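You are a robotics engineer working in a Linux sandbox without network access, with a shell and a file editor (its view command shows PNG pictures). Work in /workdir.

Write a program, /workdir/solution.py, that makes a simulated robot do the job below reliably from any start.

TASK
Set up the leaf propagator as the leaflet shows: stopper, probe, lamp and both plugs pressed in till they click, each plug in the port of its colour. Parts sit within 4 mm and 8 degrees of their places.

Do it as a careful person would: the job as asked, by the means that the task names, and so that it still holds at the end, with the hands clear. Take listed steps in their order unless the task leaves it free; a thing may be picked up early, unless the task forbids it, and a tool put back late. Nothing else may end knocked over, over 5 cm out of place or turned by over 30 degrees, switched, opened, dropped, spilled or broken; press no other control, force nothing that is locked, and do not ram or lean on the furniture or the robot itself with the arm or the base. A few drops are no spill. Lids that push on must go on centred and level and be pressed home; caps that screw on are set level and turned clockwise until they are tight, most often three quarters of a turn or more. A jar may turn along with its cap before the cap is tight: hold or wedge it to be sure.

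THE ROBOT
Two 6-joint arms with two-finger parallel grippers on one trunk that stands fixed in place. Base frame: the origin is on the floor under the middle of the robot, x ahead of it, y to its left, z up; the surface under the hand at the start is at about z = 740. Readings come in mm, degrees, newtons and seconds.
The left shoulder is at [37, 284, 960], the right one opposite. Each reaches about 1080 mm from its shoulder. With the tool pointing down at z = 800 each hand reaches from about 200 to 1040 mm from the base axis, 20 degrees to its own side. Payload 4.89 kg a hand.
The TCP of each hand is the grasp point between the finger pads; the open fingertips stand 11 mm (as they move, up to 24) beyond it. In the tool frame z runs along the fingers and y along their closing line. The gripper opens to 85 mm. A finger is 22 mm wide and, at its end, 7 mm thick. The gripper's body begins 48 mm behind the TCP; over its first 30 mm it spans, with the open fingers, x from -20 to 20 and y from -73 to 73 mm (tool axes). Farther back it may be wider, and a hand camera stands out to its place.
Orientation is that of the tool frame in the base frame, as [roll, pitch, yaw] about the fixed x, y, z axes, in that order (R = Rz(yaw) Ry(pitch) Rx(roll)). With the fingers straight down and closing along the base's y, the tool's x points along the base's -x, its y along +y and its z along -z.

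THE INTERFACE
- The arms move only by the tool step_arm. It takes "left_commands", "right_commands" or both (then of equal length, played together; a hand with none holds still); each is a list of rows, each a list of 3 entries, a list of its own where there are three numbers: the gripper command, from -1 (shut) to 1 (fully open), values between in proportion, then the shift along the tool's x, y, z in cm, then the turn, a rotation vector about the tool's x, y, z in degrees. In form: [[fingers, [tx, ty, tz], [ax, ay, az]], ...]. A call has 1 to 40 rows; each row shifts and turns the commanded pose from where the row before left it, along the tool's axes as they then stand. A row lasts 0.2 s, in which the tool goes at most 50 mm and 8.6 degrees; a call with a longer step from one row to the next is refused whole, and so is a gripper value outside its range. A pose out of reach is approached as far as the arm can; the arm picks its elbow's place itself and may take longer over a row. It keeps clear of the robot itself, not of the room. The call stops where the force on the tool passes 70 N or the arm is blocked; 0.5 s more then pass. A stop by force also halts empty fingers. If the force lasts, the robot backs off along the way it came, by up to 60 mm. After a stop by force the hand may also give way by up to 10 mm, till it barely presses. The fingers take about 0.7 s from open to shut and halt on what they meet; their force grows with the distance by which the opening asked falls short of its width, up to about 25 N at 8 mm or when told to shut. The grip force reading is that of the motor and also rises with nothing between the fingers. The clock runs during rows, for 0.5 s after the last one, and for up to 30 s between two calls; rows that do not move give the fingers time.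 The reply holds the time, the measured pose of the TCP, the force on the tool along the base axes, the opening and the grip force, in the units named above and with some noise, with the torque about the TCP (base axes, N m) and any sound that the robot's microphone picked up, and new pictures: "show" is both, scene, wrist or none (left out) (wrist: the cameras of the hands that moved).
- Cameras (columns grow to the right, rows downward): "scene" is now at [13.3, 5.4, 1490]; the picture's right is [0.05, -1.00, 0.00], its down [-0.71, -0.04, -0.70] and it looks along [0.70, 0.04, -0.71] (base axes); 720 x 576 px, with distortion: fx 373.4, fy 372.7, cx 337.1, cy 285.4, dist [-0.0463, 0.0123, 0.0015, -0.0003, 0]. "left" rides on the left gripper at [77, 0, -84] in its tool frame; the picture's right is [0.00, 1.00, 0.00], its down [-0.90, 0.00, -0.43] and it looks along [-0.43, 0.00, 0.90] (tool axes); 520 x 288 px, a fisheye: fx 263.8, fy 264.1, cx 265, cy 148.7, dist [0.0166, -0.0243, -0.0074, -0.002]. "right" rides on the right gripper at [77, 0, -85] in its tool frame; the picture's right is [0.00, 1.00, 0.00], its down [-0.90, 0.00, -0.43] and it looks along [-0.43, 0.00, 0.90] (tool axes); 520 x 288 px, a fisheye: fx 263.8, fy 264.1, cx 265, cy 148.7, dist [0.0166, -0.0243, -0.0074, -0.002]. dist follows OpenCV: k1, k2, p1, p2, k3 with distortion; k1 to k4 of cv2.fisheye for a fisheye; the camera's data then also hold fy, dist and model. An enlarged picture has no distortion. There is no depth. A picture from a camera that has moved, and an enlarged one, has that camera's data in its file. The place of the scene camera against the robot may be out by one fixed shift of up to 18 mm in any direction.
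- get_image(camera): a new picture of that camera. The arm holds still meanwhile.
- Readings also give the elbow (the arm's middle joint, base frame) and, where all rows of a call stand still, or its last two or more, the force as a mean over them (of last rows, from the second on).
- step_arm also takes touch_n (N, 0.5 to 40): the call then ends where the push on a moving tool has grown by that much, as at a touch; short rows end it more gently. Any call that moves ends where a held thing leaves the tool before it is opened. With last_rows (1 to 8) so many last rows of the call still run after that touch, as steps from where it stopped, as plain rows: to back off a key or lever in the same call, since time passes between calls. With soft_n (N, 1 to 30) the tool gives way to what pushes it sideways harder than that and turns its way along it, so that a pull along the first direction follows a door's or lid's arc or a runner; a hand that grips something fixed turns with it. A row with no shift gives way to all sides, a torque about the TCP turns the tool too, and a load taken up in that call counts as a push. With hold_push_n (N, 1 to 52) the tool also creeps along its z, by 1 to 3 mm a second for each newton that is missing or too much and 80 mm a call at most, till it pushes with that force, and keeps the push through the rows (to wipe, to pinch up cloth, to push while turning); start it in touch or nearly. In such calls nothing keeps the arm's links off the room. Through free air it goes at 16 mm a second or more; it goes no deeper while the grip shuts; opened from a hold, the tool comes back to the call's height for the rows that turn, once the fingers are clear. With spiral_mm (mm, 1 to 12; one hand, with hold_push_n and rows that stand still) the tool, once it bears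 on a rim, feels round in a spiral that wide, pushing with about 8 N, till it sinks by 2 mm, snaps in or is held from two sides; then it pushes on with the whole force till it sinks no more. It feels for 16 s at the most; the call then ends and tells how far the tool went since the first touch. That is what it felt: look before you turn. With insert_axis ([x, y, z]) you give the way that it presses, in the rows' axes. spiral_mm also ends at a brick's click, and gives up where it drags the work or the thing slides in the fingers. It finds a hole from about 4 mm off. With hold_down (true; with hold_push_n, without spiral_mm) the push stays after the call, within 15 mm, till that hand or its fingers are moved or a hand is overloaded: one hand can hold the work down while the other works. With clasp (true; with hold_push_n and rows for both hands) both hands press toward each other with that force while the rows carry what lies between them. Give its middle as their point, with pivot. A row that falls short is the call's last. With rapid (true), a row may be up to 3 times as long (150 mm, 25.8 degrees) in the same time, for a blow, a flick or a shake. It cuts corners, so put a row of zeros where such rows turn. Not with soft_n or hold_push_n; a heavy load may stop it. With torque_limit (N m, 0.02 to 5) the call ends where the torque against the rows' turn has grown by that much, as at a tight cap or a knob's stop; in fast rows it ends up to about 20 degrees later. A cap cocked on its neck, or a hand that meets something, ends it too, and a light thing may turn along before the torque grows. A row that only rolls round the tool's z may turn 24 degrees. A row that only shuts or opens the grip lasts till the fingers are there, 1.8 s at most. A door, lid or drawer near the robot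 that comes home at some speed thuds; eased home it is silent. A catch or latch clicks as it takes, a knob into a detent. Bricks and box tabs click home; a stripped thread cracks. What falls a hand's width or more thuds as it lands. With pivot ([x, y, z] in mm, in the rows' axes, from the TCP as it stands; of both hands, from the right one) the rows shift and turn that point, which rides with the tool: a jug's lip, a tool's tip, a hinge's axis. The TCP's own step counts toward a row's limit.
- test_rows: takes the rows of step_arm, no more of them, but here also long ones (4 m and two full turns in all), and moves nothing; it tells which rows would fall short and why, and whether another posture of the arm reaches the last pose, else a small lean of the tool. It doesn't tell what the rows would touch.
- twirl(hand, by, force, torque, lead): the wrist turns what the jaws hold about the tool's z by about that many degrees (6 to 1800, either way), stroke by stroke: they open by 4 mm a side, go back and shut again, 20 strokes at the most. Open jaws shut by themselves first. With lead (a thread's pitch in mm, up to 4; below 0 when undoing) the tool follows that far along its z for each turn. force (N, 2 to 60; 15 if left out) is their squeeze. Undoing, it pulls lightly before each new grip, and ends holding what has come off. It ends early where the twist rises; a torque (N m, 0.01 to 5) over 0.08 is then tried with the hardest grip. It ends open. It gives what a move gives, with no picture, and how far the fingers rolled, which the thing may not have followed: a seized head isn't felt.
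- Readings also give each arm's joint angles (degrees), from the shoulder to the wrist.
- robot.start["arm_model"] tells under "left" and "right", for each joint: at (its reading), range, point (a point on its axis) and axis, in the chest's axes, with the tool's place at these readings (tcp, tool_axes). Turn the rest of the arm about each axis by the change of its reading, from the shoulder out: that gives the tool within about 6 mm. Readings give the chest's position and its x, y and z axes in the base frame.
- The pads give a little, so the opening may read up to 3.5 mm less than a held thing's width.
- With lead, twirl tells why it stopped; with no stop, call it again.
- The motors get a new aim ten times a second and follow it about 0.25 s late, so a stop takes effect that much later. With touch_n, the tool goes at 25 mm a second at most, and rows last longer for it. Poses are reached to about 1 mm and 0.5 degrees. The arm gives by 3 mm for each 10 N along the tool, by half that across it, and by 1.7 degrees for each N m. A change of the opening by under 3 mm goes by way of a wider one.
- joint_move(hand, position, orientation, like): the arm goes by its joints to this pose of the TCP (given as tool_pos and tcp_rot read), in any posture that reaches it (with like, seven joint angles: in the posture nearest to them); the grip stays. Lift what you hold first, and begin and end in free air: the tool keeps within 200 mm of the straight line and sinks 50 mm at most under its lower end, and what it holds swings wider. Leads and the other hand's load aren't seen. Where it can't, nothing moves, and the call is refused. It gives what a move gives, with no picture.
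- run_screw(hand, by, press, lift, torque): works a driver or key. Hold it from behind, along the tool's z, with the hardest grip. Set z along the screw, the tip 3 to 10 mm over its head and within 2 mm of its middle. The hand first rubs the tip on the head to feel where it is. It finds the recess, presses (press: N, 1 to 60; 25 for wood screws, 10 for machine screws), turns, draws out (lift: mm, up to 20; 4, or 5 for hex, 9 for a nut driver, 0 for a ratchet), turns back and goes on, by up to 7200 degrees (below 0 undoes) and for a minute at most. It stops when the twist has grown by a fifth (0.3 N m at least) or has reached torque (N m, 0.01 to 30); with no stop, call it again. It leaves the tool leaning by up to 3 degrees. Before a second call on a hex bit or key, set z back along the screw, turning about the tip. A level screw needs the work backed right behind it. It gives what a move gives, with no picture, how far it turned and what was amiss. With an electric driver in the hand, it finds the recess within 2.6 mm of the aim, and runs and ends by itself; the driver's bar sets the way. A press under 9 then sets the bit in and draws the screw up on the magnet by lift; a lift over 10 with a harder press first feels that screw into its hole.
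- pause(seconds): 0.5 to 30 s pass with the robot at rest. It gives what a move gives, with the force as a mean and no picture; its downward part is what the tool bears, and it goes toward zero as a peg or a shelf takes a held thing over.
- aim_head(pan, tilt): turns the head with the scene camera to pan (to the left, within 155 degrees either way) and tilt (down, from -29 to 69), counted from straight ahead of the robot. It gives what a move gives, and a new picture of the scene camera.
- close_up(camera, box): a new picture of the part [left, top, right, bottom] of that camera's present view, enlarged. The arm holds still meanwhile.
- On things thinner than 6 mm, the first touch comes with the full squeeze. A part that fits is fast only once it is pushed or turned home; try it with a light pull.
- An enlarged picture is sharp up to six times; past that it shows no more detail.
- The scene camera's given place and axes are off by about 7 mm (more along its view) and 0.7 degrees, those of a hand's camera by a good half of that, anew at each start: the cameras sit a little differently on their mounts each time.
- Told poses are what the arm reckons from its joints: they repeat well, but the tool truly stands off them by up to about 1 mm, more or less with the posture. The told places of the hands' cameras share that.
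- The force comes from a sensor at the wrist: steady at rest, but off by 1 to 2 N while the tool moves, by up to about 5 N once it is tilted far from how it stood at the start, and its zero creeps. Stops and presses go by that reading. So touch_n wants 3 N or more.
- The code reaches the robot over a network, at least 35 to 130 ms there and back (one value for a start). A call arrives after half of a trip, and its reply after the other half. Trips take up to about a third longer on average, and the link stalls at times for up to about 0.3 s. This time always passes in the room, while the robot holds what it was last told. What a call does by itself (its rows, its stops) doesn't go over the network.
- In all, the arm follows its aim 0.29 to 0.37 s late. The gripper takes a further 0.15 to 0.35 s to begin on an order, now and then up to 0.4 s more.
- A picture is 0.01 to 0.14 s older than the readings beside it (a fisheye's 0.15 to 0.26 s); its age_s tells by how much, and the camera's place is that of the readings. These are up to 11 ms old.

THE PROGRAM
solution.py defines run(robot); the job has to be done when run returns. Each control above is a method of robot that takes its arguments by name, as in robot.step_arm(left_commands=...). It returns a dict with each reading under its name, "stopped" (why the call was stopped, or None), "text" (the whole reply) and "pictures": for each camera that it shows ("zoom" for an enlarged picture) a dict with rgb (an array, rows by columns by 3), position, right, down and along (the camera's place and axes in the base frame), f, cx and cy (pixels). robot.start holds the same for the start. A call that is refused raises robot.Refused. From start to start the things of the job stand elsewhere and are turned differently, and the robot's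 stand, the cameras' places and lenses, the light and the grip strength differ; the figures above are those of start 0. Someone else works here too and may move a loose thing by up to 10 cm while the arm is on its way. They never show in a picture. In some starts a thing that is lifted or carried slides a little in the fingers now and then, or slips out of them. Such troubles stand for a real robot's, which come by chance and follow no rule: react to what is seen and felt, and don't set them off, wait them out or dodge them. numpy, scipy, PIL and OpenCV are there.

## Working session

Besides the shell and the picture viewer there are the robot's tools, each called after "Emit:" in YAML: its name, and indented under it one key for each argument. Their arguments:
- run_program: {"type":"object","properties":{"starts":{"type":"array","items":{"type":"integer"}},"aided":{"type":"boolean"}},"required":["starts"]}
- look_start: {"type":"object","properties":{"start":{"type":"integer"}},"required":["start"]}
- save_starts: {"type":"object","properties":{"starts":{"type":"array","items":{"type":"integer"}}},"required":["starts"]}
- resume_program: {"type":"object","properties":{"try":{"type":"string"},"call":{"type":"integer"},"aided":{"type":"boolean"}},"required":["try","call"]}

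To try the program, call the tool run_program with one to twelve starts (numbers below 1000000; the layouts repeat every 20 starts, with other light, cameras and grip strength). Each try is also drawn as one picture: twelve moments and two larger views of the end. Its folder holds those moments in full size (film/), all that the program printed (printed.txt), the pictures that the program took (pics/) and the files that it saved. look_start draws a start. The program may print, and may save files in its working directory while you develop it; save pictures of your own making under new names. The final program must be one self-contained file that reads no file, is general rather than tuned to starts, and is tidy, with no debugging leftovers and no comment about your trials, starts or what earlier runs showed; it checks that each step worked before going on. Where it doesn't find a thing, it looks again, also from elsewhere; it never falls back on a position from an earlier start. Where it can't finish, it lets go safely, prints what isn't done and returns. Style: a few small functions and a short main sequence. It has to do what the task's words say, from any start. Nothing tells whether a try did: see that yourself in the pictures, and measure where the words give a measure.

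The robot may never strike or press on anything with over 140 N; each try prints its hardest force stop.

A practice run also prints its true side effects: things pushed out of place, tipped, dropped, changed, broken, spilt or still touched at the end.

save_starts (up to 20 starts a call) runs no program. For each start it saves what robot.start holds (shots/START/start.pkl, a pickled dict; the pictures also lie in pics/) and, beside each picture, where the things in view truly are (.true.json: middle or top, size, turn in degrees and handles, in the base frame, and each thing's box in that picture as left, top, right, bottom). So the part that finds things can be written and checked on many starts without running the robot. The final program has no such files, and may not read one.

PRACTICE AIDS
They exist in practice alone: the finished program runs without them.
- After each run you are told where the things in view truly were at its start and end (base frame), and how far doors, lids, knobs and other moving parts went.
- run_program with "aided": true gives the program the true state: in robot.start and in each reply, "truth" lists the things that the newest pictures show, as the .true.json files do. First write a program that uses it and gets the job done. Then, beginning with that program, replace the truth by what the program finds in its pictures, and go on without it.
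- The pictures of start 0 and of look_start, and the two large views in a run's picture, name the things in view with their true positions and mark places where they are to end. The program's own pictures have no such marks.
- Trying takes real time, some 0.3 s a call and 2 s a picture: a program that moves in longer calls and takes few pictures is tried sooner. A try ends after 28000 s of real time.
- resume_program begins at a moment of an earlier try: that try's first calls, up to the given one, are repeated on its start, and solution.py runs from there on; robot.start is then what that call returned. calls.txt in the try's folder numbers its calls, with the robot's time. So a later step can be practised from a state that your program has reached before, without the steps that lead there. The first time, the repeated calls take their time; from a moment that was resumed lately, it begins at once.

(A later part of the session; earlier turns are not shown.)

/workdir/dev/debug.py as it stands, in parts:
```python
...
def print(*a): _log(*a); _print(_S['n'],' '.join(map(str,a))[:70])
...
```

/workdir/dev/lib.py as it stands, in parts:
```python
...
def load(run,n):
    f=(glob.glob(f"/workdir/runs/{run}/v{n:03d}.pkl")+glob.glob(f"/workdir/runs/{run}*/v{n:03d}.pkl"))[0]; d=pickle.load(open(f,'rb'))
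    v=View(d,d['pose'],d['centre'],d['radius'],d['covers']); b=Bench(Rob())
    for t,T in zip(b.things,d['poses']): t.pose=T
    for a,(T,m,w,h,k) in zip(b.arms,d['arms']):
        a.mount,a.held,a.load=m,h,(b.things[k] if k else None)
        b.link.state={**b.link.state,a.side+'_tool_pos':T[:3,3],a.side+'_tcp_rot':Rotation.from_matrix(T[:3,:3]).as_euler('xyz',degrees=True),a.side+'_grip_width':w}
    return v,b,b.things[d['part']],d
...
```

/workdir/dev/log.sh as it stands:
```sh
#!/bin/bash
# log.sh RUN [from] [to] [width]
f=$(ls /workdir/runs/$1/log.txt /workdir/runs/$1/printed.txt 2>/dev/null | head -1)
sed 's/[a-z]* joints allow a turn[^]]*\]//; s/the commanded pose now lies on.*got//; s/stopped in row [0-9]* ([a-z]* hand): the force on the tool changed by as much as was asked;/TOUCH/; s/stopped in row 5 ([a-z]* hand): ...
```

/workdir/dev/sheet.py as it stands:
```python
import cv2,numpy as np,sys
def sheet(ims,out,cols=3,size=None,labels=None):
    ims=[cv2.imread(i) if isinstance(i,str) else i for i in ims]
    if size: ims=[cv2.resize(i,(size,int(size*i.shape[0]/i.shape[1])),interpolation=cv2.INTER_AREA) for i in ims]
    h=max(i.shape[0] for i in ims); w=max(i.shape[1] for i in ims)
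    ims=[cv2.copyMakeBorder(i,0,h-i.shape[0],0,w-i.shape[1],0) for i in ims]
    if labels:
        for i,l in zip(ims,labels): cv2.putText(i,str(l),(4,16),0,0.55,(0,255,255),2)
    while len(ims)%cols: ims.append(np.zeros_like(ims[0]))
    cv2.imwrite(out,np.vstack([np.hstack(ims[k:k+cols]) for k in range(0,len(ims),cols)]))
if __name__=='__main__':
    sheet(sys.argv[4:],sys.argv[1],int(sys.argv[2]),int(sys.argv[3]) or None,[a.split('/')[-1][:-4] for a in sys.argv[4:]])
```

```bash
cd /workdir; grep -l "haul" runs/*/log.txt runs/*/printed.txt 2>/dev/null; grep -h "haul" runs/*/log.txt | cut -c1-200 | head -20; python - <<'P'
import json,glob,numpy as np
for s in [0,1,2,3,8,15]:
    f=sorted(glob.glob(f'shots/{s}/pics/*scene*.true.json'))
    d=json.load(open(f[0])); d=d['things'] if isinstance(d,dict) else d
    for t in d:
        if 'lead' in t['name']: print(s,t)
P
for r in runs/02[3-7]*; do echo $r $(awk '/=== install blue plug/{f=1} f&&/see blue plug True/{print; exit}' $r/log.txt | cut -c1-90) $(grep -c "Trying" $r/printed.txt); done
```

```text
runs/021_start1/log.txt
runs/021_start12/log.txt
runs/021_start18/log.txt
runs/021_start4/log.txt
runs/021_start6/log.txt
runs/025_start121/log.txt
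runs/025_start124/log.txt
runs/025_start126/log.txt
runs/027_start132/log.txt
[227 716s] haul [ 608.6 -497.3 1300. ] None [[562.0, -493.0, 857.0]]
[229 837s] haul [ 471.1 -434.4 1300. ] None [[423.0, -429.0, 858.0]]
[231 1118s] haul [ 471.1 -434.4 1140. ] None [[448.0, -447.0, 748.0]]
[225 1069s] haul [ 825.5 -325.4 1300. ] None [[805.0, -319.0, 856.0]]
[227 1104s] haul [ 612.2 -494.6 1300. ] None [[586.0, -490.0, 859.0]]
[229 1126s] haul [ 612.2 -494.6 1140. ] None [[646.0, -466.0, 748.0]]
[266 1211s] haul [ 769.3 -315.9 1300. ] None [[750.0, -308.0, 866.0]]
[268 1262s] haul [ 471.  -435.1 1300. ] None [[453.0, -427.0, 861.0]]
[270 1286s] haul [ 471.  -435.1 1140. ] None [[546.0, -350.0, 748.0]]
[219 1069s] haul [ 555.6 -114.8 1300. ] None [[532.0, -111.0, 862.0]]
[221 1097s] haul [ 502.  -364.9 1300. ] None [[488.0, -351.0, 863.0]]
[223 1121s] haul [ 502.  -364.9 1140. ] None [[481.0, -354.0, 748.0]]
[222 789s] haul [ 788.7 -538.4 1300. ] None [[755.0, -559.0, 857.0]]
[224 1103s] haul [ 491.8 -465.4 1300. ] None [[475.0, -471.0, 853.0]]
[226 1125s] haul [ 491.8 -465.4 1140. ] None [[461.0, -501.0, 748.0]]
[221 852s] haul [ 622.1 -503.9 1300. ] None []
[223 875s] haul [ 469.5 -434.7 1300. ] None []
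[225 897s] haul [ 469.5 -434.7 1140. ] None []
[225 914s] haul [ 555.4 -115.1 1300. ] None []
[227 947s] haul [ 500.  -364.7 1300. ] None []
0 {'name': 'lamp lead', 'centre': [647.0, -284.0, 755.0], 'corners': [[557.0, -299.0, 742.0], [565.0, -332.0, 742.0], [734.0, -277.0, 784.0], [737.0, -212.0, 786.0]], 'top_z': 786.0, 'box': [431, 278, 485, 348]}
0 {'name': 'probe lead', 'centre': [667.0, -409.0, 765.0], 'corners': [[581.0, -378.0, 764.0], [732.0, -471.0, 745.0], [781.0, -387.0, 784.0], [581.0, -378.0, 768.0]], 'top_z': 794.0, 'box': [490, 271, 523, 335]}
1 {'name': 'lamp lead', 'centre': [584.0, -323.0, 755.0], 'corners': [[493.0, -324.0, 742.0], [496.0, -358.0, 742.0], [671.0, -330.0, 784.0], [684.0, -266.0, 786.0]], 'top_z': 786.0, 'box': [431, 244, 473, 310]}
1 {'name': 'probe lead', 'centre': [632.0, -548.0, 758.0], 'corners': [[572.0, -528.0, 742.0], [580.0, -602.0, 746.0], [707.0, -586.0, 762.0], [700.0, -446.0, 784.0]], 'top_z': 787.0, 'box': [488, 242, 553, 289]}
2 {'name': 'probe lead', 'centre': [647.0, -269.0, 778.0], 'corners': [[588.0, -385.0, 775.0], [634.0, -405.0, 784.0], [683.0, -119.0, 741.0], [680.0, -114.0, 745.0]], 'top_z': 806.0, 'box': [410, 260, 523, 302]}
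2 {'name': 'lamp lead', 'centre': [543.0, -262.0, 755.0], 'corners': [[453.0, -245.0, 742.0], [453.0, -282.0, 742.0], [627.0, -285.0, 784.0], [652.0, -224.0, 786.0]], 'top_z': 786.0, 'box': [453, 274, 484, 352]}
3 {'name': 'lamp lead', 'centre': [658.0, -302.0, 755.0], 'corners': [[570.0, -280.0, 742.0], [567.0, -317.0, 742.0], [741.0, -330.0, 784.0], [769.0, -271.0, 786.0]], 'top_z': 786.0, 'box': [459, 245, 488, 319]}
3 {'name': 'probe lead', 'centre': [810.0, -220.0, 758.0], 'corners': [[765.0, -135.0, 742.0], [835.0, -306.0, 757.0], [840.0, -306.0, 771.0], [827.0, -128.0, 744.0]], 'top_z': 786.0, 'box': [402, 227, 464, 256]}
8 {'name': 'probe lead', 'centre': [602.0, -375.0, 755.0], 'corners': [[557.0, -303.0, 753.0], [617.0, -461.0, 745.0], [709.0, -490.0, 784.0], [649.0, -246.0, 745.0]], 'top_z': 787.0, 'box': [431, 266, 532, 333]}
8 {'name': 'lamp lead', 'centre': [607.0, -355.0, 755.0], 'corners': [[516.0, -345.0, 742.0], [516.0, -380.0, 742.0], [693.0, -371.0, 784.0], [713.0, -309.0, 786.0]], 'top_z': 786.0, 'box': [456, 265, 505, 346]}
15 {'name': 'probe lead', 'centre': [584.0, -361.0, 763.0], 'corners': [[504.0, -346.0, 741.0], [517.0, -408.0, 745.0], [634.0, -407.0, 784.0], [707.0, -287.0, 784.0]], 'top_z': 788.0, 'box': [445, 263, 498, 332]}
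15 {'name': 'lamp lead', 'centre': [564.0, -253.0, 755.0], 'corners': [[472.0, -260.0, 742.0], [644.0, -287.0, 784.0], [677.0, -231.0, 786.0], [477.0, -224.0, 742.0]], 'top_z': 786.0, 'box': [423, 274, 450, 339]}
runs/023_start102 [291 997s] see blue plug True 0.65 [ 644.3 -349.5 773.8] yaw 101.1 tilt 14.6 0
runs/023_start105 [266 932s] see blue plug True 0.95 [ 715.7 -364.8 771.9] yaw 140.3 tilt 0.5 0
runs/023_start107 [303 1050s] see blue plug True 0.78 [ 689.8 -279.4 779. ] yaw -97.8 tilt 72.0 18
runs/023_start109 [298 1000s] see blue plug True 0.95 [ 658.9 -312.9 772.9] yaw 75.9 tilt 5.4 1
runs/023_start110 [361 1172s] see blue plug True 0.88 [ 623.4 -290.6 779. ] yaw 29.0 tilt 90.2 2
runs/023_start114 [278 875s] see blue plug True 0.89 [ 719.6 -262.5 779. ] yaw 33.7 tilt 91.2 0
runs/024_start0 0
runs/025_start120 [453 1644s] see blue plug True 0.72 [ 707.1 -313.4 747. ] yaw 52.3 tilt 89.4 11
runs/025_start121 [278 1181s] see blue plug True 0.87 [ 673. -339.3 779. ] yaw 21.0 tilt 89.4 16
runs/025_start123 [319 1378s] see blue plug True 0.71 [ 683.6 -203. 747. ] yaw -91.0 tilt 87.8 18
runs/025_start124 [300 1356s] see blue plug True 0.76 [ 701.2 -261.5 772. ] yaw 134.9 tilt 1.8 0
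runs/025_start126 [303 1613s] see blue plug True 0.79 [ 721.1 -300.6 779. ] yaw -164.0 tilt 89.5 3
runs/025_start127 [280 1088s] see blue plug True 0.97 [ 686.9 -303.1 772.4] yaw 158.9 tilt 0.6 0
runs/026_start121 [278 10s] see blue plug True 0.84 [624.7 -76.8 779. ] yaw 17.0 tilt 90.2 3
runs/027_start128 [268 1026s] see blue plug True 0.94 [ 705.2 -426.7 771.9] yaw 129.1 tilt 0.5 0
runs/027_start131 [328 1483s] see blue plug True 0.94 [ 731. -312.5 772.3] yaw 102.7 tilt 0.7 4
runs/027_start132 [306 1466s] see blue plug True 0.76 [ 791. -427.9 779.5] yaw 134.1 tilt 72.2 1
runs/027_start133 [298 1391s] see blue plug True 0.80 [ 700.3 -274.8 779.4] yaw 11.1 tilt 90.4 0
runs/027_start135 [275 1079s] see blue plug True 0.89 [ 647.1 -346.2 773.2] yaw 122.1 tilt 9.5 1
runs/027_start143 [321 1497s] see blue plug True 0.85 [ 738.3 -373. 779.1] yaw -90.6 tilt 88.5 15
```

```bash
cd /workdir/dev; for r in 027_start133 027_start132 025_start126 023_start114; do echo $r; ./log.sh $r 195 310 150 | grep -E "plan|install|aim|see|TOUCH" ; done; ls ../runs/027_start133 | head -100 | tr '\n' ' '
```

```text
027_start133
[200 878s] aim dome 0.94 held moved [-0. -0.3 -0.4] [ 0.2 -0.2 -0.1] holder 1.00 moved [ 0. -0.1 0. ] 
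[202 893s] left 25 {'touch_n': 4} [585.7 69.8 851.9] F [ 0.2 -0.4 1.1] w 11.9 | TOUCH 
[206 901s] see dome True 0.99 [586. 69.8 762.3] yaw -90.2 tilt 0.3 
[206 901s] === install stopper
[210 912s] see stopper True 0.99 [ 725.4 -382.4 772.3] yaw 156.1 tilt 1.7 
[210 917s] plan stopper right roll -104>-55 lean 2>0 open 38.8 [585.9 109.9 833.3] yaw 149.8 tilt 0.3
[223 975s] aim stopper 0.67 held moved [0.8 0. 0.5] [-0. 0.2 -0. ] holder 0.94 moved [ 0.1 -0.6 -0. ] 
[225 985s] right 11 {'touch_n': 4} [585.2 109.7 862.7] F [-0.2 0.4 1.2] w 18.5 | heard: snap TOUCH 
[227 991s] === install probe
[230 1003s] see probe True 0.91 [ 631.9 -372. 747.9] yaw 6.5 tilt 78.1 
[230 1004s] plan probe right roll 162>126 lean 28>50 open 24 [585.7 29.3 833.4] yaw 109.8 tilt 0.3
[233 1012s] see parts block True 0.79 [ 712.4 -263.5 740.5] yaw -94.4 tilt 0.2 
[235 1014s] see blue plug True 0.96 [ 694. -339.7 772.4] yaw -176.5 tilt 0.3 
[235 1019s] plan blue plug right roll -9>-6 lean 20>20 open 34 [ 699.2 -280.1 772.5] yaw -174.4 tilt 0.2
[248 1061s] aim blue plug 0.39 held moved [-0.2 0.1 -0.2] [-0. -0.1 0. ] holder 0.65 moved [-0.3 1.3 -0. ] 
[250 1077s] right 12 {'touch_n': 4} [ 690.5 -280.3 802.6] F [0.5 0.4 0.4] w 13.9 | TOUCH 
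[255 1095s] see probe True 0.85 [ 627.2 -377.2 747.9] yaw 172.3 tilt 90.5 
[255 1097s] plan probe right roll -2>168 lean 21>70 open 24 [585.7 29.3 833.4] yaw -130.2 tilt 0.3
[269 1199s] aim probe 0.61 held moved [-0.1 0.9 -0.2] [-0.5 -0. -2. ] holder 0.80 moved [-1.2 0.2 0. ] 
[271 1226s] right 17 {'touch_n': 4} [571.9 13.8 870.5] F [-1.6 3.6 -2. ] w 15.8 | TOUCH 
[274 1254s] === install lamp
[278 1274s] see lamp True 0.97 [ 730.9 -152.7 771.8] yaw -94.2 tilt 2.1 
[278 1274s] plan lamp right roll 16>28 lean 2>0 open 42 [675.1 70.7 770. ] yaw -89.8 tilt 0.0
[291 1343s] aim lamp 0.74 held moved [ 0.8 -0. -0.3] [ 0. 0.4 -0.2] holder 0.97 moved [-0.5 -0.2 -0.1] 
[293 1373s] right 15 {'touch_n': 4} [680. 69.9 915.7] F [-0.8 -1.7 -1.4] w 22.1 | heard: snap TOUCH 
[295 1381s] === install blue plug
[298 1391s] see blue plug True 0.80 [ 700.3 -274.8 779.4] yaw 11.1 tilt 90.4 
[298 1392s] plan blue plug None
[298 1394s] plan blue plug right roll -6>-141 lean 20>2 open 22 [ 520.3 -226.3 746.3] yaw -30.0 tilt 72.1
027_start132
[202 783s] aim stopper 0.75 held moved [-0.7 0. -0.4] [-0. -0.2 0. ] holder 0.86 moved [-0.6 0.1 -0. ] 
[204 794s] right 11 {'touch_n': 4} [734.3 -39.7 861.6] F [0. 0.1 0.7] w 18.9 | heard: snap TOUCH 
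[206 798s] === install probe
[209 807s] see probe True 0.75 [ 885.2 -265.8 748. ] yaw 85.4 tilt 72.4 
[209 807s] plan probe None
[209 808s] plan probe None
[212 824s] see parts block True 0.83 [ 832.6 -388.5 740.4] yaw -92.7 tilt 0.4 
[214 827s] see blue plug True 0.96 [ 816.9 -465.1 772.4] yaw 179.7 tilt 0.6 
[214 831s] plan blue plug right roll 2>-1 lean 19>20 open 34 [ 820.1 -405.5 772.5] yaw -172.7 tilt 0.4
[234 1033s] aim blue plug 0.50 held moved [-0.5 0. -0.4] [-0. -0.2 0. ] holder 0.58 moved [ 0.2 -0. 0. ] 
[236 1050s] right 12 {'touch_n': 4} [ 813.1 -404.3 802.5] F [1. 0. 1.] w 13.6 | TOUCH 
[241 1070s] see probe False 0.04 [ 610.3 -494.8 748. ] yaw 0.0 tilt 90.0 
[243 1075s] see probe True 0.81 [ 675.7 -435. 747.9] yaw -179.5 tilt 89.5 
[245 1079s] see probe True 0.88 [ 675.9 -434.9 748. ] yaw 0.6 tilt 90.3 
[245 1080s] plan probe right roll -11>-9 lean 20>71 open 24 [ 734.7 -119.2 833. ] yaw -149.9 tilt 0.6
[258 1174s] aim probe 0.65 held moved [6.5 1.5 0.9] [-0.7 9.5 2.9] holder 0.50 moved [-0.4 0. 0. ] 
[261 1223s] right 24 {'touch_n': 4} [ 709.9 -434.6 773.3] F [ 0.6 0.5 -1. ] w 16.0 | TOUCH 
[266 1238s] see probe True 0.90 [ 675.4 -426. 747.8] yaw 164.2 tilt 80.0 
[266 1239s] plan probe right roll 3>25 lean 5>75 open 24 [ 734.3 -119.2 833. ] yaw 150.2 tilt 0.6
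[279 1317s] aim probe 0.76 held moved [-0.4 -0.4 -0.2] [-0.2 0. -1.1] holder 0.32 moved [0. 0. 0.] 
[281 1338s] right 18 {'touch_n': 4} [ 717.3 -110.4 884.5] F [ 2. -1.2 -1. ] w 15.7 | TOUCH 
[284 1365s] === install lamp
[286 1369s] see lamp True 0.75 [ 850. -279. 771.8] yaw -93.2 tilt 2.2 
[286 1369s] plan lamp right roll 4>15 lean 2>0 open 42 [825.5 -79.5 770. ] yaw -90.0 tilt 0.0
[299 1425s] aim lamp 0.74 held moved [ 0.6 -0.1 -0.7] [ 0. 0.3 -0.2] holder 0.92 moved [-1.6 0.2 0.1] 
[301 1453s] right 16 {'touch_n': 4} [829.8 -79.4 914.8] F [ 3.9 1.5 -0.5] w 22.1 | heard: snap TOUCH 
[303 1458s] === install blue plug
[306 1466s] see blue plug True 0.76 [ 791. -427.9 779.5] yaw 134.1 tilt 72.2 
[306 1467s] plan blue plug right roll 28>-21 lean 22>50 open 22 [ 703.9 -192.8 770. ] yaw -149.9 tilt 0.0
025_start126
[198 833s] aim stopper 0.63 held moved [ 0. 0. -0.] [-0. -0. -0.] holder 0.78 moved [0.2 0.3 0. ] 
[200 843s] right 11 {'touch_n': 4} [635.6 10. 860.9] F [-0.7 -0.3 0.3] w 18.7 | heard: snap TOUCH 
[202 849s] === install probe
[205 862s] see probe True 0.85 [ 787.2 -541. 748. ] yaw -129.2 tilt 78.0 
[205 862s] plan probe None
[205 862s] plan probe None
[208 869s] see parts block True 0.78 [ 740. -371.3 740.3] yaw -85.6 tilt 0.4 
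[210 872s] see blue plug True 0.94 [ 733.5 -449.2 772.4] yaw -174.0 tilt 0.4 
[210 879s] plan blue plug right roll -5>-9 lean 20>20 open 34 [ 729.5 -389.6 772.4] yaw -165.6 tilt 0.4
[230 1052s] aim blue plug 0.62 held moved [-0.1 0.1 -0.1] [-0. -0.1 0. ] holder 0.63 moved [-0.2 -1. 0. ] 
[232 1067s] right 12 {'touch_n': 4} [ 720.7 -390.7 803.2] F [-0.6 -0.3 0.6] w 13.5 | TOUCH 
[237 1082s] see probe True 0.93 [ 457.6 -492.3 748. ] yaw 2.4 tilt 80.0 
[237 1082s] plan probe right roll 142>-17 lean 5>74 open 24 [635.7 -70.4 833.1] yaw -129.9 tilt 0.9
[251 1184s] aim probe 0.57 held moved [ 0.3 0.8 -1.6] [-0.2 10.2 0.6] holder 0.40 moved [-0.2 -0.4 0. ] 
[254 1250s] right 24 {'touch_n': 4} [ 422. -498.4 773.9] F [-0.7 0. -1.1] w 15.6 | TOUCH 
[259 1279s] see probe True 0.85 [ 462.4 -477.3 748. ] yaw 16.5 tilt 89.7 
[259 1280s] plan probe right roll 122>-21 lean 20>69 open 24 [635.4 -70.9 833.1] yaw -130.1 tilt 0.9
[272 1362s] aim probe 0.61 held moved [ 0.3 -0.1 0.3] [ 0. -0. -0.] holder 0.44 moved [-0.5 -0.2 -0. ] 
[274 1387s] right 17 {'touch_n': 4} [621.6 -85.4 871.6] F [-4. 2.8 -2.4] w 16.1 | TOUCH 
[277 1435s] === install lamp
[280 1464s] see lamp True 0.97 [ 740.3 -258.4 771.5] yaw -85.5 tilt 2.0 
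[280 1465s] plan lamp right roll -2>20 lean 2>0 open 42 [724.8 -29.4 770. ] yaw -90.0 tilt 0.0
[293 1535s] aim lamp 0.71 held moved [-1.2 -0. -0.1] [ 0. -0.4 -0.1] holder 0.86 moved [ 0.4 -0. 0. ] 
[295 1555s] right 16 {'touch_n': 4} [729. -29.8 935.6] F [-0.3 0.4 -0.4] w 22.1 | TOUCH 
[298 1591s] === install blue plug
[301 1608s] see blue plug False 0.00 [ 729.7 -390.9 772. ] yaw -165.8 tilt 0.3 
[303 1613s] see blue plug True 0.79 [ 721.1 -300.6 779. ] yaw -164.0 tilt 89.5 
[305 1618s] see blue plug False 0.47 [ 721.1 -300.6 779. ] yaw -164.0 tilt 89.5 
023_start114
[204 621s] aim stopper 0.64 held moved [0.2 0. 0.1] [-0. 0. -0.] holder 0.90 moved [-0.5 0.2 0. ] 
[206 628s] right 11 {'touch_n': 4} [684.3 110.5 861.7] F [-0.6 -0.3 0.6] w 18.9 | heard: snap TOUCH 
[208 632s] === install probe
[211 642s] see probe True 0.88 [ 773. -450.8 748. ] yaw -70.4 tilt 77.7 
[211 643s] plan probe right roll -114>-4 lean 28>50 open 24 [684.7 30.8 832.2] yaw -149.8 tilt 0.3
[214 649s] see parts block True 0.81 [ 757. -235.7 740.7] yaw -96.3 tilt 0.2 
[216 651s] see blue plug True 0.94 [ 736.2 -311.2 772.6] yaw 173.3 tilt 0.4 
[216 658s] plan blue plug right roll 5>-1 lean 20>20 open 34 [ 743.3 -251.8 772.8] yaw -176.3 tilt 0.2
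[229 687s] aim blue plug 0.40 held moved [ 0.4 -0. 0.1] [ 0. 0.2 -0. ] holder 0.62 moved [-0.5 0.1 -0. ] 
[231 698s] right 12 {'touch_n': 4} [ 734.1 -252.3 804.2] F [-1. -0.4 0.8] w 14.0 | TOUCH 
[236 707s] see probe True 0.87 [ 771.9 -451.6 748. ] yaw -74.0 tilt 77.3 
[236 708s] plan probe right roll -110>-4 lean 27>50 open 24 [684.7 30.8 832.2] yaw -149.8 tilt 0.3
[250 772s] aim probe 0.80 held moved [ 0.6 -0.3 0. ] [ 0.1 0.3 -0.1] holder 0.54 moved [-0.3 -0.2 0. ] 
[252 788s] right 17 {'touch_n': 4} [669. 21.9 878.5] F [-2.6 0.1 -1.8] w 15.9 | TOUCH 
[255 803s] === install lamp
[258 809s] see lamp True 0.91 [ 779.5 -125.1 772.4] yaw -96.2 tilt 2.4 
[258 810s] plan lamp right roll 19>25 lean 2>0 open 42 [774.9 70.5 769.8] yaw -90.0 tilt 0.0
[271 844s] aim lamp 0.77 held moved [ 1.3 0.1 -0.1] [0. 0.6 0.2] holder 1.00 moved [-0.2 0.1 -0. ] 
[273 864s] right 15 {'touch_n': 4} [780. 70.3 917. ] F [-0.3 -0.9 -2. ] w 21.9 | heard: snap TOUCH 
[275 868s] === install blue plug
[278 875s] see blue plug True 0.89 [ 719.6 -262.5 779. ] yaw 33.7 tilt 91.2 
[278 875s] plan blue plug right roll -25>-26 lean 36>55 open 22 [654.6 -42.8 769.8] yaw -129.9 tilt 0.0
[291 928s] aim blue plug 0.64 held moved [0.2 0.1 0. ] [-0. 0.1 0. ] holder 0.91 moved [0.3 0.6 0. ] 
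[293 944s] right 12 {'touch_n': 4} [642.6 -57.5 807.5] F [-1.7 0.6 -2.8] w 13.5 | TOUCH 
[296 983s] === install yellow plug
[299 992s] see yellow plug True 0.95 [ 749.7 -192.3 772.7] yaw 153.1 tilt 0.7 
[299 1001s] plan yellow plug right roll -123>-108 lean 20>20 open 34 [730.2 -42.1 769.8] yaw 150.1 tilt 0.0
calls.txt d028.jpg d031.jpg d034.jpg d037.jpg d040.jpg d043.jpg d047.jpg d051.jpg d055.jpg d060.jpg d066.jpg d069.jpg d073.jpg d077.jpg d082.jpg d088.jpg d090.jpg d092.jpg d095.jpg d099.jpg d103.jpg d108.jpg d114.jpg d117.jpg d121.jpg d125.jpg d130.jpg d136.jpg d139.jpg d143.jpg d147.jpg d152.jpg d158.jpg d161.jpg d165.jpg d169.jpg d174.jpg d180.jpg d187.jpg d191.jpg d195.jpg d200.jpg d206.jpg d210.jpg d214.jpg d218.jpg d223.jpg d230.jpg d233.jpg d235.jpg d239.jpg d243.jpg d248.jpg d255.jpg d259.jpg d263.jpg d269.jpg d278.jpg d282.jpg d286.jpg d291.jpg d298.jpg d302.jpg d306.jpg d316.jpg d320.jpg d324.jpg d329.jpg d337.jpg d341.jpg d345.jpg d350.jpg film film.png log.txt pics printed.txt s043_grid.pkl s066_cell.pkl s092_cell.pkl s114_cell.pkl s136_cell.pkl s158_dome.pkl s206_stopper.pkl s227_probe.pkl s274_lamp.pkl s295_blueplug.pkl s334_yellowplug.pkl solution.py v028.pkl v031.pkl v034.pkl v037.pkl v040.pkl v043.pkl v047.pkl v051.pkl v055.pkl v060.pkl 
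```

```bash
cd /workdir/dev; R=../runs; python sheet.py /tmp/s.png 4 450 $R/027_start133/d{248,255,269,278,282,298}.jpg $R/023_start114/d{229,236,250,258,262,278}.jpg; ls $R/027_start133/film $R/027_start133/pics | head -40
```

```text
../runs/027_start133/film:
00_0s.png
01_37s.png
02_66s.png
03_100s.png
04_131s.png
05_164s.png
06_208s.png
07_268s.png
08_341s.png
09_463s.png
10_582s.png
11_708s.png

../runs/027_start133/pics:
000_left.json
000_left.png
000_right.json
000_right.png
000_scene.json
000_scene.png
003_scene.json
003_scene.png
004_zoom.json
004_zoom.png
005_zoom.json
005_zoom.png
006_zoom.json
006_zoom.png
010_zoom.json
010_zoom.png
014_zoom.json
014_zoom.png
017_zoom.json
017_zoom.png
023_zoom.json
023_zoom.png
027_zoom.json
027_zoom.png
030_zoom.json
```

View /tmp/s.png

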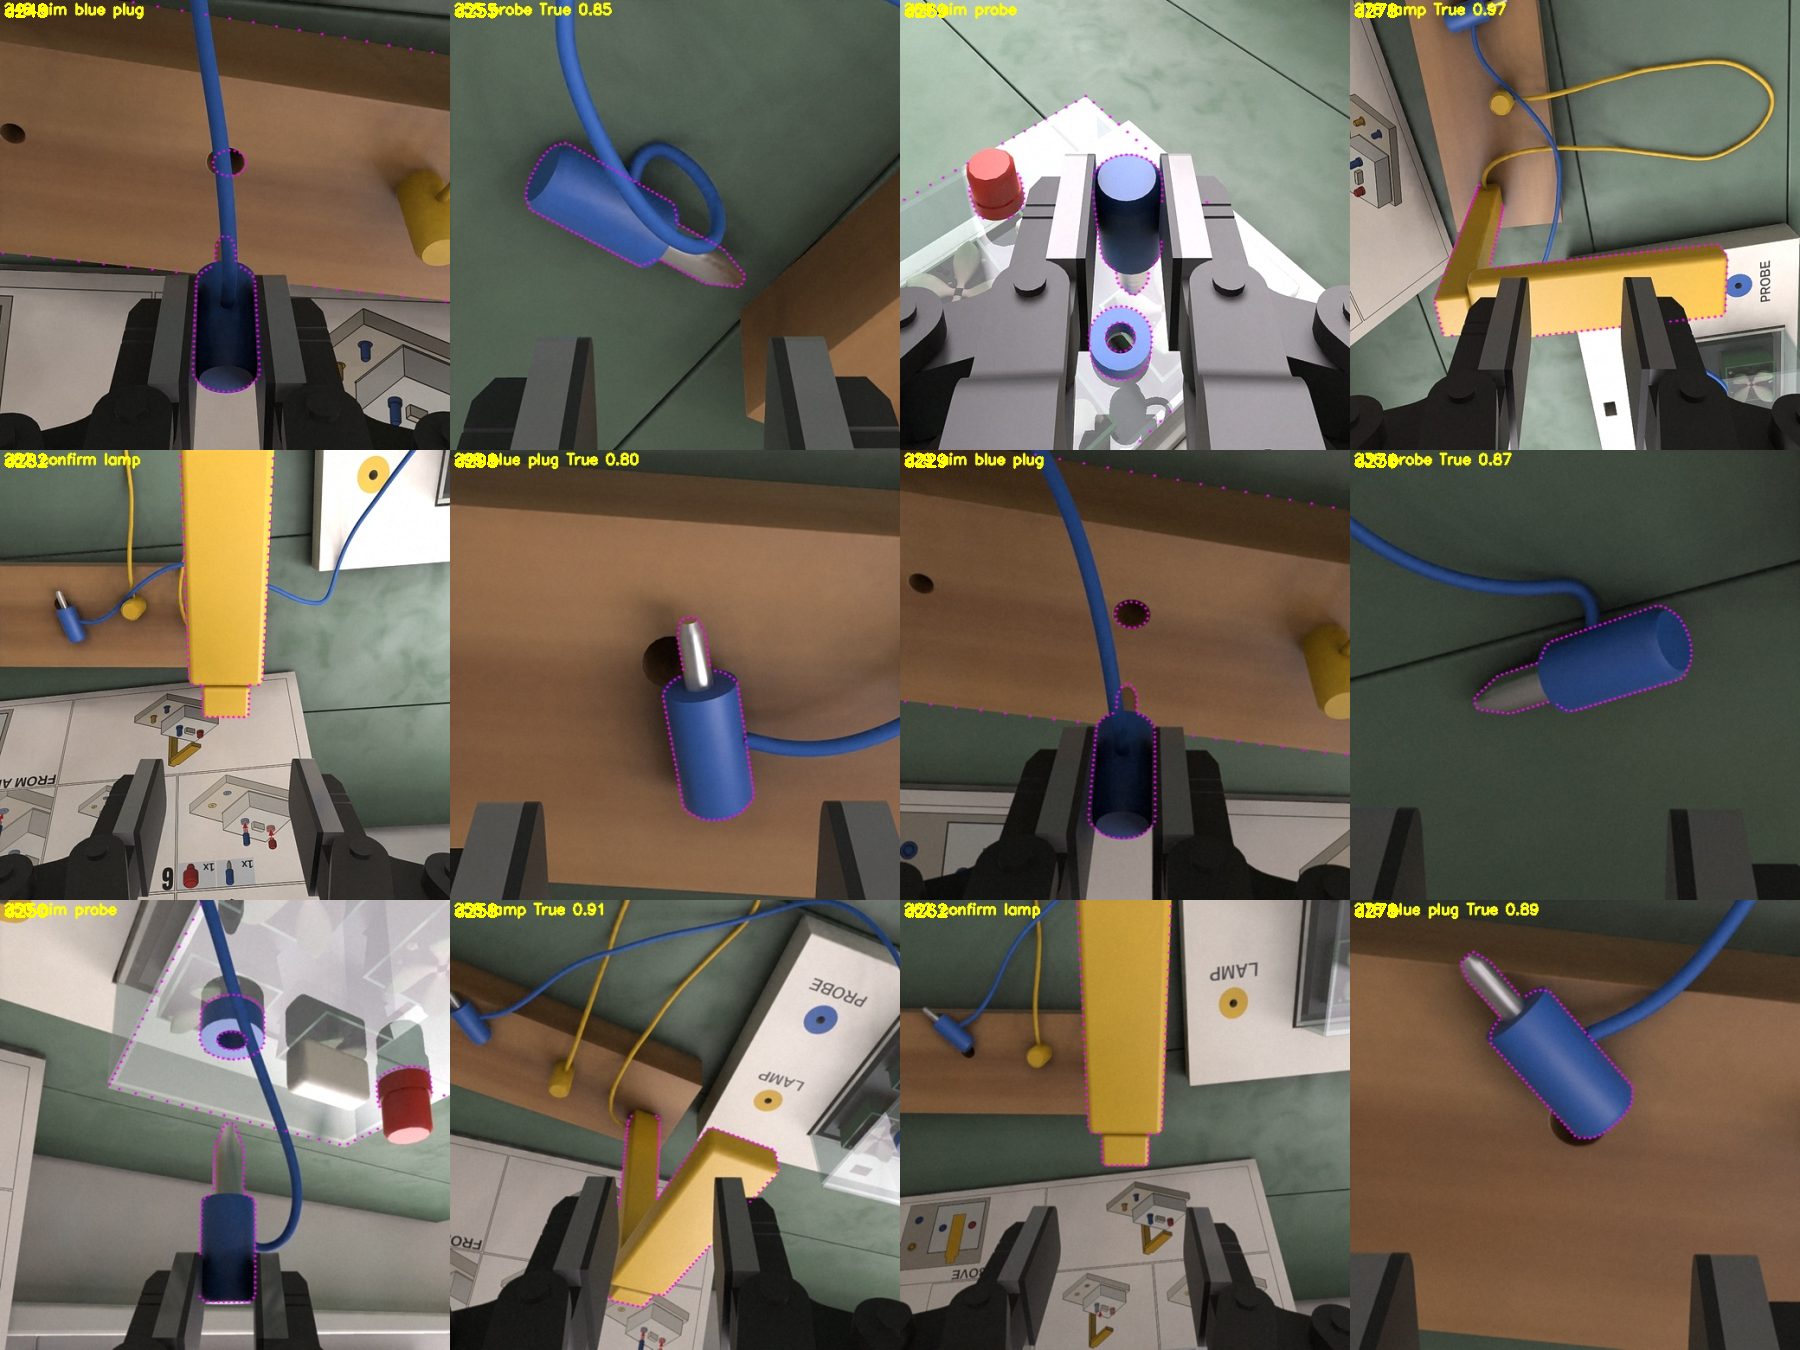

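```bash
cd /workdir/dev; for r in 017_start0 017_start13 019_start15; do echo $r; f=$(ls ../runs/$r/log.txt ../runs/$r/printed.txt 2>/dev/null| head -1); awk '/=== install probe/{f=1} /=== install lamp/{f=0} f' $f | sed 's/[a-z]* joints allow a turn[^]]*\]//' | cut -c1-170 | head -50; done
```

```text
017_start0
[205 752s] === install probe
[206 759s] right 25  [ 688.2 -442.3  848.7] F [ 0.1 -0.2  0.5] w 27.6 | 
[208 761s] see probe True 0.82 [ 740. -456.  748.] yaw 80.1 tilt 78.7 true [739.0, -461.0, 749.0] yaw -19.0 tilt 76 err [ 0.6  0.1 -0.1]
[208 762s] plan probe None
[208 762s] plan probe right roll -97>-13 lean 11>14 open 36 [ 651.9 -434.4  747.6] yaw 0.0 tilt 76.5
[209 764s] right 1  [ 688.2 -442.3  848.9] F [-0.1  0.1  0.4] w 35.6 | 
[210 769s] right 19  [ 741.4 -460.6  849.9] F [ 0.1 -0.6 -0.3] w 35.6 | 
[212 772s] confirm probe 0.84 moved [-0.7  0.2 -0.3] tilt 76 true [739.0, -461.0, 749.0] yaw -19.0 tilt 76 err [-0.3  0.4 -0.1]
[213 773s] right 2  [ 738.2 -465.6  811.6] F [-0.2 -0.5 -0.4] w 35.6 | 
[214 776s] right 6 {'touch_n': 6} [ 737.6 -474.8  772.4] F [-0.2 -0.6  0.7] w 35.6 | 
[216 778s] confirm probe 0.88 moved [0.2 0.4 0.2] tilt 77 true [739.0, -461.0, 749.0] yaw -19.0 tilt 76 err [-0.2  0.8 -0. ]
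[217 780s] right 1  [ 737.6 -474.8  772.5] F [-0.2 -0.7  0.3] w 16.1 | 
[218 785s] right 8  [ 737.2 -474.7  824.1] F [ 0.2 -0.1 -0.7] w 16.1 | 
[219 798s] right 17  [ 633.3 -434.3  825.1] F [ 0.4 -0.6 -0.6] w 15.6 | 
[220 802s] right 4  [ 632.5 -434.6  804.1] F [-0.1  0.1  0.1] w 15.6 | 
[221 813s] right 23 {'touch_n': 4} [ 632.7 -435.   772.1] F [-0.3 -0.7  0.5] w 15.6 | stopped in row 13 (right hand): the force on the tool changed by as much as was aske
[222 817s] right 1  [ 632.6 -435.   772.1] F [-0.3 -0.6  0. ] w 24.4 | 
[223 822s] right 8  [ 647.2 -434.8  830.6] F [ 0.3 -0.1 -0.4] w 24.4 | 
[225 824s] see probe True 0.79 [ 650.5 -436.6  747.2] yaw 2.2 tilt 79.1 true [645.0, -437.0, 748.0] yaw -87.0 tilt 90 err [0.6 0.2 0.1]
[225 825s] plan probe right roll -20>45 lean 29>50 open 36 [735.4 -19.2 833.5] yaw -49.7 tilt 0.4
[226 826s] right 1  [ 647.2 -434.8  830.4] F [ 0.2  0.1 -0.5] w 36.9 | 
[227 829s] right 9  [ 575.  -439.1  841.2] F [-0.1  0.9  0.9] w 36.4 | 
[229 831s] confirm probe 0.74 moved [-3.2  0.1 -0.1] tilt 81 true [645.0, -437.0, 748.0] yaw -87.0 tilt 90 err [-2.6  0.3 -0.1]
[230 832s] right 2  [ 588.4 -439.3  805.7] F [-0.5  0.8  0.3] w 36.4 | 
[231 835s] right 6 {'touch_n': 6} [ 610.9 -438.6  770.2] F [-0.3  0.5  0.7] w 36.4 | 
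[233 837s] confirm probe 0.85 moved [4.7 0.1 0.8] tilt 88 true [645.0, -437.0, 748.0] yaw -87.0 tilt 90 err [2.1 0.4 0.1]
[234 847s] right 17 {'touch_n': 6} [ 610.6 -438.4  767.1] F [-0.3  0.5  0.5] w 36.4 | 
[235 849s] right 1  [ 610.6 -438.5  767.1] F [-0.1  0.2  0.4] w 15.6 | 
[236 855s] right 8  [ 610.7 -438.3  818.6] F [ 0.3 -0.1 -0.5] w 15.6 | 
[237 888s] right 40  [701.2 -33.3 927.9] F [-0.7 -0.3  0. ] w 15.6 | 
[238 892s] right 3  [746.5 -33.6 928.4] F [-0.6 -0.8 -0.5] w 15.6 | 
[239 895s] right 3  [746.3 -32.2 912.6] F [0.3 0.  0.3] w 15.6 | 
[241 900s] aim probe 0.67 held moved [2.8 0.1 6.9] [-0. 11.  0.] holder 0.69 moved [-0.1 -0.5  0.1] true [736.0, -19.0, 877.0] yaw 162.0 tilt 3 err [-4.7  5.1 -4.1]
[242 910s] right 9  [745.1 -31.6 908.8] F [-0.2 -0.2 -0.7] w 15.6 | 
[243 921s] right 16 {'touch_n': 4} [746.4 -32.4 888.4] F [ 0.  -0.8  0.7] w 15.6 | stopped in row 13 (right hand): the force on the tool changed by as much as was asked; 
[244 1025s] right 5 {'hold_push_n': 25, 'insert_axis': array([-0.6, -0. ,  0.8]), 'spiral_mm': 4} [747.6 -29.  858.2] F [ 0.3 -0.3  1.2] w 15.6 | the right tool went sinc
[245 1034s] right 1  [747.4 -29.  857. ] F [ 0.  -0.4  0.3] w 24.7 | 
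[246 1042s] right 7  [772.9 -60.4 902.5] F [-0.4  0.  -0.3] w 24.7 | 
[248 1046s] see probe True 0.81 [751.8 -35.4 832.1] yaw -90.8 tilt 77.0 true [751.0, -31.0, 833.0] yaw 175.0 tilt 75 err [0.8 0.5 0.2]
[248 1047s] plan probe right roll -65>-6 lean 12>65 open 36 [735.3 -19.6 833.5] yaw -149.7 tilt 0.4
[249 1050s] right 1  [772.8 -60.2 902.5] F [-0.4 -0.3 -0.2] w 35.6 | 
[250 1060s] right 25  [751.9   9.3 936.2] F [-0.3 -0.3 -0.6] w 35.6 | 
[252 1063s] confirm probe 0.80 moved [-0.7  0.5 -0. ] tilt 78 true [751.0, -31.0, 833.0] yaw 175.0 tilt 75 err [0.1 1.  0.1]
[253 1064s] right 2  [751.7   1.6 896.4] F [ 0.  -0.7  0. ] w 35.6 | 
[254 1068s] right 5 {'touch_n': 6} [751.8  -7.  857.8] F [ 0.  -0.3  0.1] w 35.6 | 
[256 1072s] confirm probe 0.84 moved [0.1 0.2 0. ] tilt 79 true [751.0, -31.0, 833.0] yaw 175.0 tilt 75 err [0.2 1.2 0. ]
[257 1075s] right 1  [751.7  -6.7 857.1] F [-0.2  0.   0.5] w 16.1 | 
[258 1086s] right 8  [751.5  -6.8 908.8] F [-0.2 -0.3  0. ] w 16.1 | 
[259 1117s] right 28  [718.7 -29.6 918. ] F [-1.   1.7  0.1] w 16.1 | 
[260 1124s] right 3  [718.3 -29.5 903.1] F [-0.4  0.5  0.5] w 16.1 | 
017_start13
[220 828s] === install probe
[221 833s] right 21  [ 613.2 -365.4  863. ] F [ 0.2  0.8 -0.7] w 27.6 | 
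[223 835s] see probe True 0.89 [ 634.1 -371.1  747.8] yaw 9.7 tilt 78.2 true [629.0, -372.0, 748.0] yaw -97.0 tilt 78 err [0.3 0.3 0.9]
[223 836s] plan probe right roll -18>34 lean 28>50 open 36 [584.5  32.3 832.9] yaw -29.8 tilt 0.2
[224 838s] right 1  [ 613.2 -365.5  863.1] F [ 0.7  0.8 -0.8] w 35.6 | 
[225 840s] right 10  [ 560.2 -379.   844. ] F [0.1 2.2 0.2] w 35.6 | 
[227 842s] confirm probe 0.87 moved [-0.9 -0.1 -0.2] tilt 76 true [629.0, -372.0, 748.0] yaw -97.0 tilt 78 err [-0.5  0.2  0.9]
[228 843s] right 2  [ 581.3 -375.9  810.3] F [-0.2  1.4  0.1] w 35.6 | 
[229 846s] right 5 {'touch_n': 6} [ 598.8 -375.1  774.5] F [0.6 1.6 0.9] w 35.6 | 
[231 849s] confirm probe 0.90 moved [ 1.4  0.8 -0. ] tilt 77 true [629.0, -372.0, 748.0] yaw -97.0 tilt 78 err [0.9 1.  0.8]
[232 851s] right 1  [ 598.8 -375.   774.5] F [0.5 1.3 0.9] w 16.0 | 
[233 859s] right 8  [ 598.7 -375.4  826.7] F [0.2 1.1 0.3] w 16.0 | 
[234 884s] right 33  [598.5  22.8 928.3] F [ 0.3 -0.5 -1.4] w 16.0 | 
[235 889s] right 3  [600.6  23.5 911. ] F [ 0.2 -0.1 -1. ] w 16.0 | 
[237 894s] aim probe 0.75 held moved [-5.6 -0.1  0.5] [  0.1 -10.7   0.1] holder 0.90 moved [-0.7  0.   0.1] true [589.0, 28.0, 875.0] yaw -168.0 tilt 13 err [-1.7  3.  -
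[238 904s] right 9  [603.1  21.1 902.5] F [-0.1  0.  -1.4] w 16.0 | 
[239 912s] right 16 {'touch_n': 4} [602.8  21.3 892.1] F [-0.1 -0.8  0.2] w 16.0 | stopped in row 8 (right hand): the force on the tool changed by as much as was asked; t
[240 993s] right 5 {'hold_push_n': 25, 'insert_axis': array([-0.9, -0. ,  0.5]), 'spiral_mm': 4} [603.7  18.5 862.7] F [-0.3  1.5  5.2] w 15.6 | the right tool went since
[241 1002s] right 1  [603.8  18.4 862.8] F [ 0.5 -0.8 -1.2] w 24.8 | 
[242 1005s] right 8  [651.7 -10.  882.4] F [ 0.8 -1.  -1. ] w 24.8 | 
019_start15
[198 574s] === install probe
[199 580s] right 23  [ 592.  -331.9  972.6] F [0.5 0.  0.3] w 27.7 | 
[201 583s] see parts block True 0.81 [ 659.  -331.1  740.4] yaw -94.9 tilt 0.3 true [659.0, -331.0, 756.0] yaw -95.0 tilt 0 err [ 0.1 -0.1  0.4]
[203 586s] see blue plug True 0.94 [ 640.1 -407.1  772.1] yaw -178.1 tilt 0.6 true [641.0, -407.0, 779.0] yaw -95.0 tilt 0 err [-0.8 -0.1 -0.4]
[203 590s] plan blue plug right roll 1>4 lean 19>20 open 34 [ 645.7 -347.6  772.5] yaw -174.9 tilt 0.3
[204 594s] right 1  [ 592.  -331.8  972.6] F [0.3 0.  0.2] w 34.3 | 
[205 597s] right 5  [ 606.  -399.6  879.3] F [-0.1  0.8  0.6] w 34.3 | 
[207 599s] confirm blue plug 0.94 moved [ 0.  -0.1 -0.2] tilt 1 true [641.0, -407.0, 779.0] yaw -95.0 tilt 0 err [-0.7 -0.2 -0.6]
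[208 601s] right 2  [ 620.3 -402.3  840.1] F [-0.3  0.2  0. ] w 34.3 | 
[209 603s] right 5 {'touch_n': 6} [ 632.3 -405.3  803.1] F [-0.3  0.7  0.2] w 34.3 | 
[211 606s] confirm blue plug 0.47 moved [ 0.  0. -0.] tilt 1 true [641.0, -407.0, 779.0] yaw -95.0 tilt 0 err [-0.7 -0.2 -0.7]
[212 609s] right 1  [ 632.2 -405.3  803.1] F [-0.3  0.4  0.1] w 13.7 | 
[213 616s] right 7  [ 632.6 -405.2  846.7] F [ 0.2  0.4 -0.2] w 13.7 | 
[214 620s] right 4  [ 636.9 -346.5  845.9] F [-0.2 -0.4 -0.2] w 13.7 | 
[216 624s] aim blue plug 0.56 held moved [-0.4  0.  -0.3] [-0.  -0.1  0. ] holder 0.61 moved [-0.  0. -0.] true [646.0, -348.0, 822.0] yaw -92.0 tilt 1 err [-0.6 -0.1 -0.
[217 628s] right 5  [ 637.6 -345.9  821.5] F [0.1 0.4 0.4] w 13.7 | 
[218 636s] right 12 {'touch_n': 4} [ 636.9 -345.8  803.2] F [-0.3  0.2  0.4] w 13.7 | stopped in row 12 (right hand): the force on the tool changed by as much as was aske
[219 639s] right 1  [ 636.9 -345.7  803.2] F [-0.3  0.2  0. ] w 22.6 | 
[220 643s] right 7  [ 617.5 -341.5  859.6] F [-0.3  0.1  0.1] w 22.6 | 
[222 646s] see probe True 0.84 [ 721.4 -276.2  762.7] yaw 20.4 tilt 1.8 true [710.0, -280.0, 775.0] yaw -21.0 tilt 4 err [11.4  3.7 -7.3]
[222 647s] plan probe right roll -5>-39 lean 19>20 open 36 [584.9  30.4 832.4] yaw 90.1 tilt 0.2
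[223 650s] right 1  [ 617.5 -341.5  859.7] F [-0.2  0.1  0.1] w 35.5 | 
[224 654s] right 13  [ 755.6 -276.2  875.1] F [0.  0.6 0.3] w 35.5 | 
[226 657s] confirm probe 0.00 moved [0. 0. 0.] tilt 2 true [710.0, -280.0, 775.0] yaw -21.0 tilt 4 err [11.4  3.7 -7.3]
Trying again: the probe is not where it was
[228 660s] see probe True 0.70 [ 712.  -278.   762.8] yaw -114.3 tilt 2.0 true [710.0, -280.0, 775.0] yaw -21.0 tilt 4 err [ 2.   1.8 -7.2]
[228 662s] plan probe right roll -72>-67 lean 22>20 open 36 [584.9  30.4 832.4] yaw -89.9 tilt 0.2
[229 664s] right 1  [ 755.7 -276.2  875.3] F [-0.1  0.2  0.6] w 35.5 | 
[230 669s] right 17  [ 696.  -314.8  872.9] F [ 0.6 -0.1 -0.4] w 35.5 | 
[232 671s] confirm probe 0.62 moved [-2.   1.3  1.4] tilt 5 true [710.0, -280.0, 775.0] yaw -21.0 tilt 4 err [ 0.2  2.9 -5.9]
[233 673s] right 2  [ 702.6 -302.5  837.5] F [ 0.7 -0.2 -0.2] w 35.5 | 
[234 677s] right 6 {'touch_n': 6} [ 708.3 -287.7  800. ] F [ 0.6 -0.3  0.1] w 35.5 | 
[236 680s] confirm probe 0.24 moved [0. 0. 0.] tilt 5 true [710.0, -280.0, 775.0] yaw -21.0 tilt 4 err [ 0.2  2.9 -5.9]
[237 681s] right 1  [ 708.3 -287.8  800. ] F [ 0.7 -0.2  0.3] w 44.9 | 
[238 684s] right 7  [ 701.5 -310.7  855.1] F [ 0.8 -0.2 -0.7] w 44.9 | 
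Trying again: the probe is not where it was
[240 688s] see probe True 0.58 [ 709.7 -277.2  764. ] yaw 83.2 tilt 7.2 true [710.0, -280.0, 775.0] yaw -21.0 tilt 4 err [-0.3  2.2 -6. ]
[240 689s] plan probe right roll -86>-61 lean 7>0 open 36 [584.9  30.4 832.4] yaw 90.1 tilt 0.2
[241 692s] right 1  [ 701.6 -310.5  855.2] F [ 0.7  0.3 -0.1] w 35.5 | 
[242 694s] right 6  [ 710.5 -291.8  879.1] F [ 0.2 -0.3  0.3] w 35.5 | 
[244 697s] confirm probe 0.87 moved [-0.6 -0.4  2. ] tilt 4 true [710.0, -280.0, 775.0] yaw -21.0 tilt 4 err [-0.5  2.4 -4. ]
[245 699s] right 4  [ 714.7 -277.7  842.4] F [0.  0.  0.3] w 35.5 | 
[246 702s] right 6 {'touch_n': 6} [ 711.  -278.4  802.4] F [-0.2 -0.3  0.1] w 35.5 | 
[248 705s] confirm probe 0.45 moved [ 0.1 -0.9  2. ] tilt 4 true [710.0, -280.0, 775.0] yaw -21.0 tilt 4 err [-0.5  1.4 -2. ]
[249 707s] right 7 {'touch_n': 6} [ 711.6 -279.5  804.3] F [-0.7  0.1  0.1] w 35.5 | 
[250 711s] right 1  [ 711.8 -279.4  804.3] F [ 0.2 -0.1  0.3] w 15.6 | 
[251 719s] right 8  [ 711.5 -279.1  856.3] F [-0.3  0.1 -0.4] w 15.6 | 
[252 745s] right 26  [586.3  29.9 921.6] F [-0.1 -0.1  0.1] w 15.6 | 
[254 749s] aim probe 0.66 held moved [-0.3  0.1 -0.4] [-0.   0.4 -0. ] holder 0.87 moved [-0.2 -0.3 -0. ] true [586.0, 30.0, 892.0] yaw -13.0 tilt 1 err [ 0.1  0.9 -1.3]
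[255 755s] right 6  [584.7  29.1 895.8] F [-0.1 -0.1  0.5] w 15.6 | 
```

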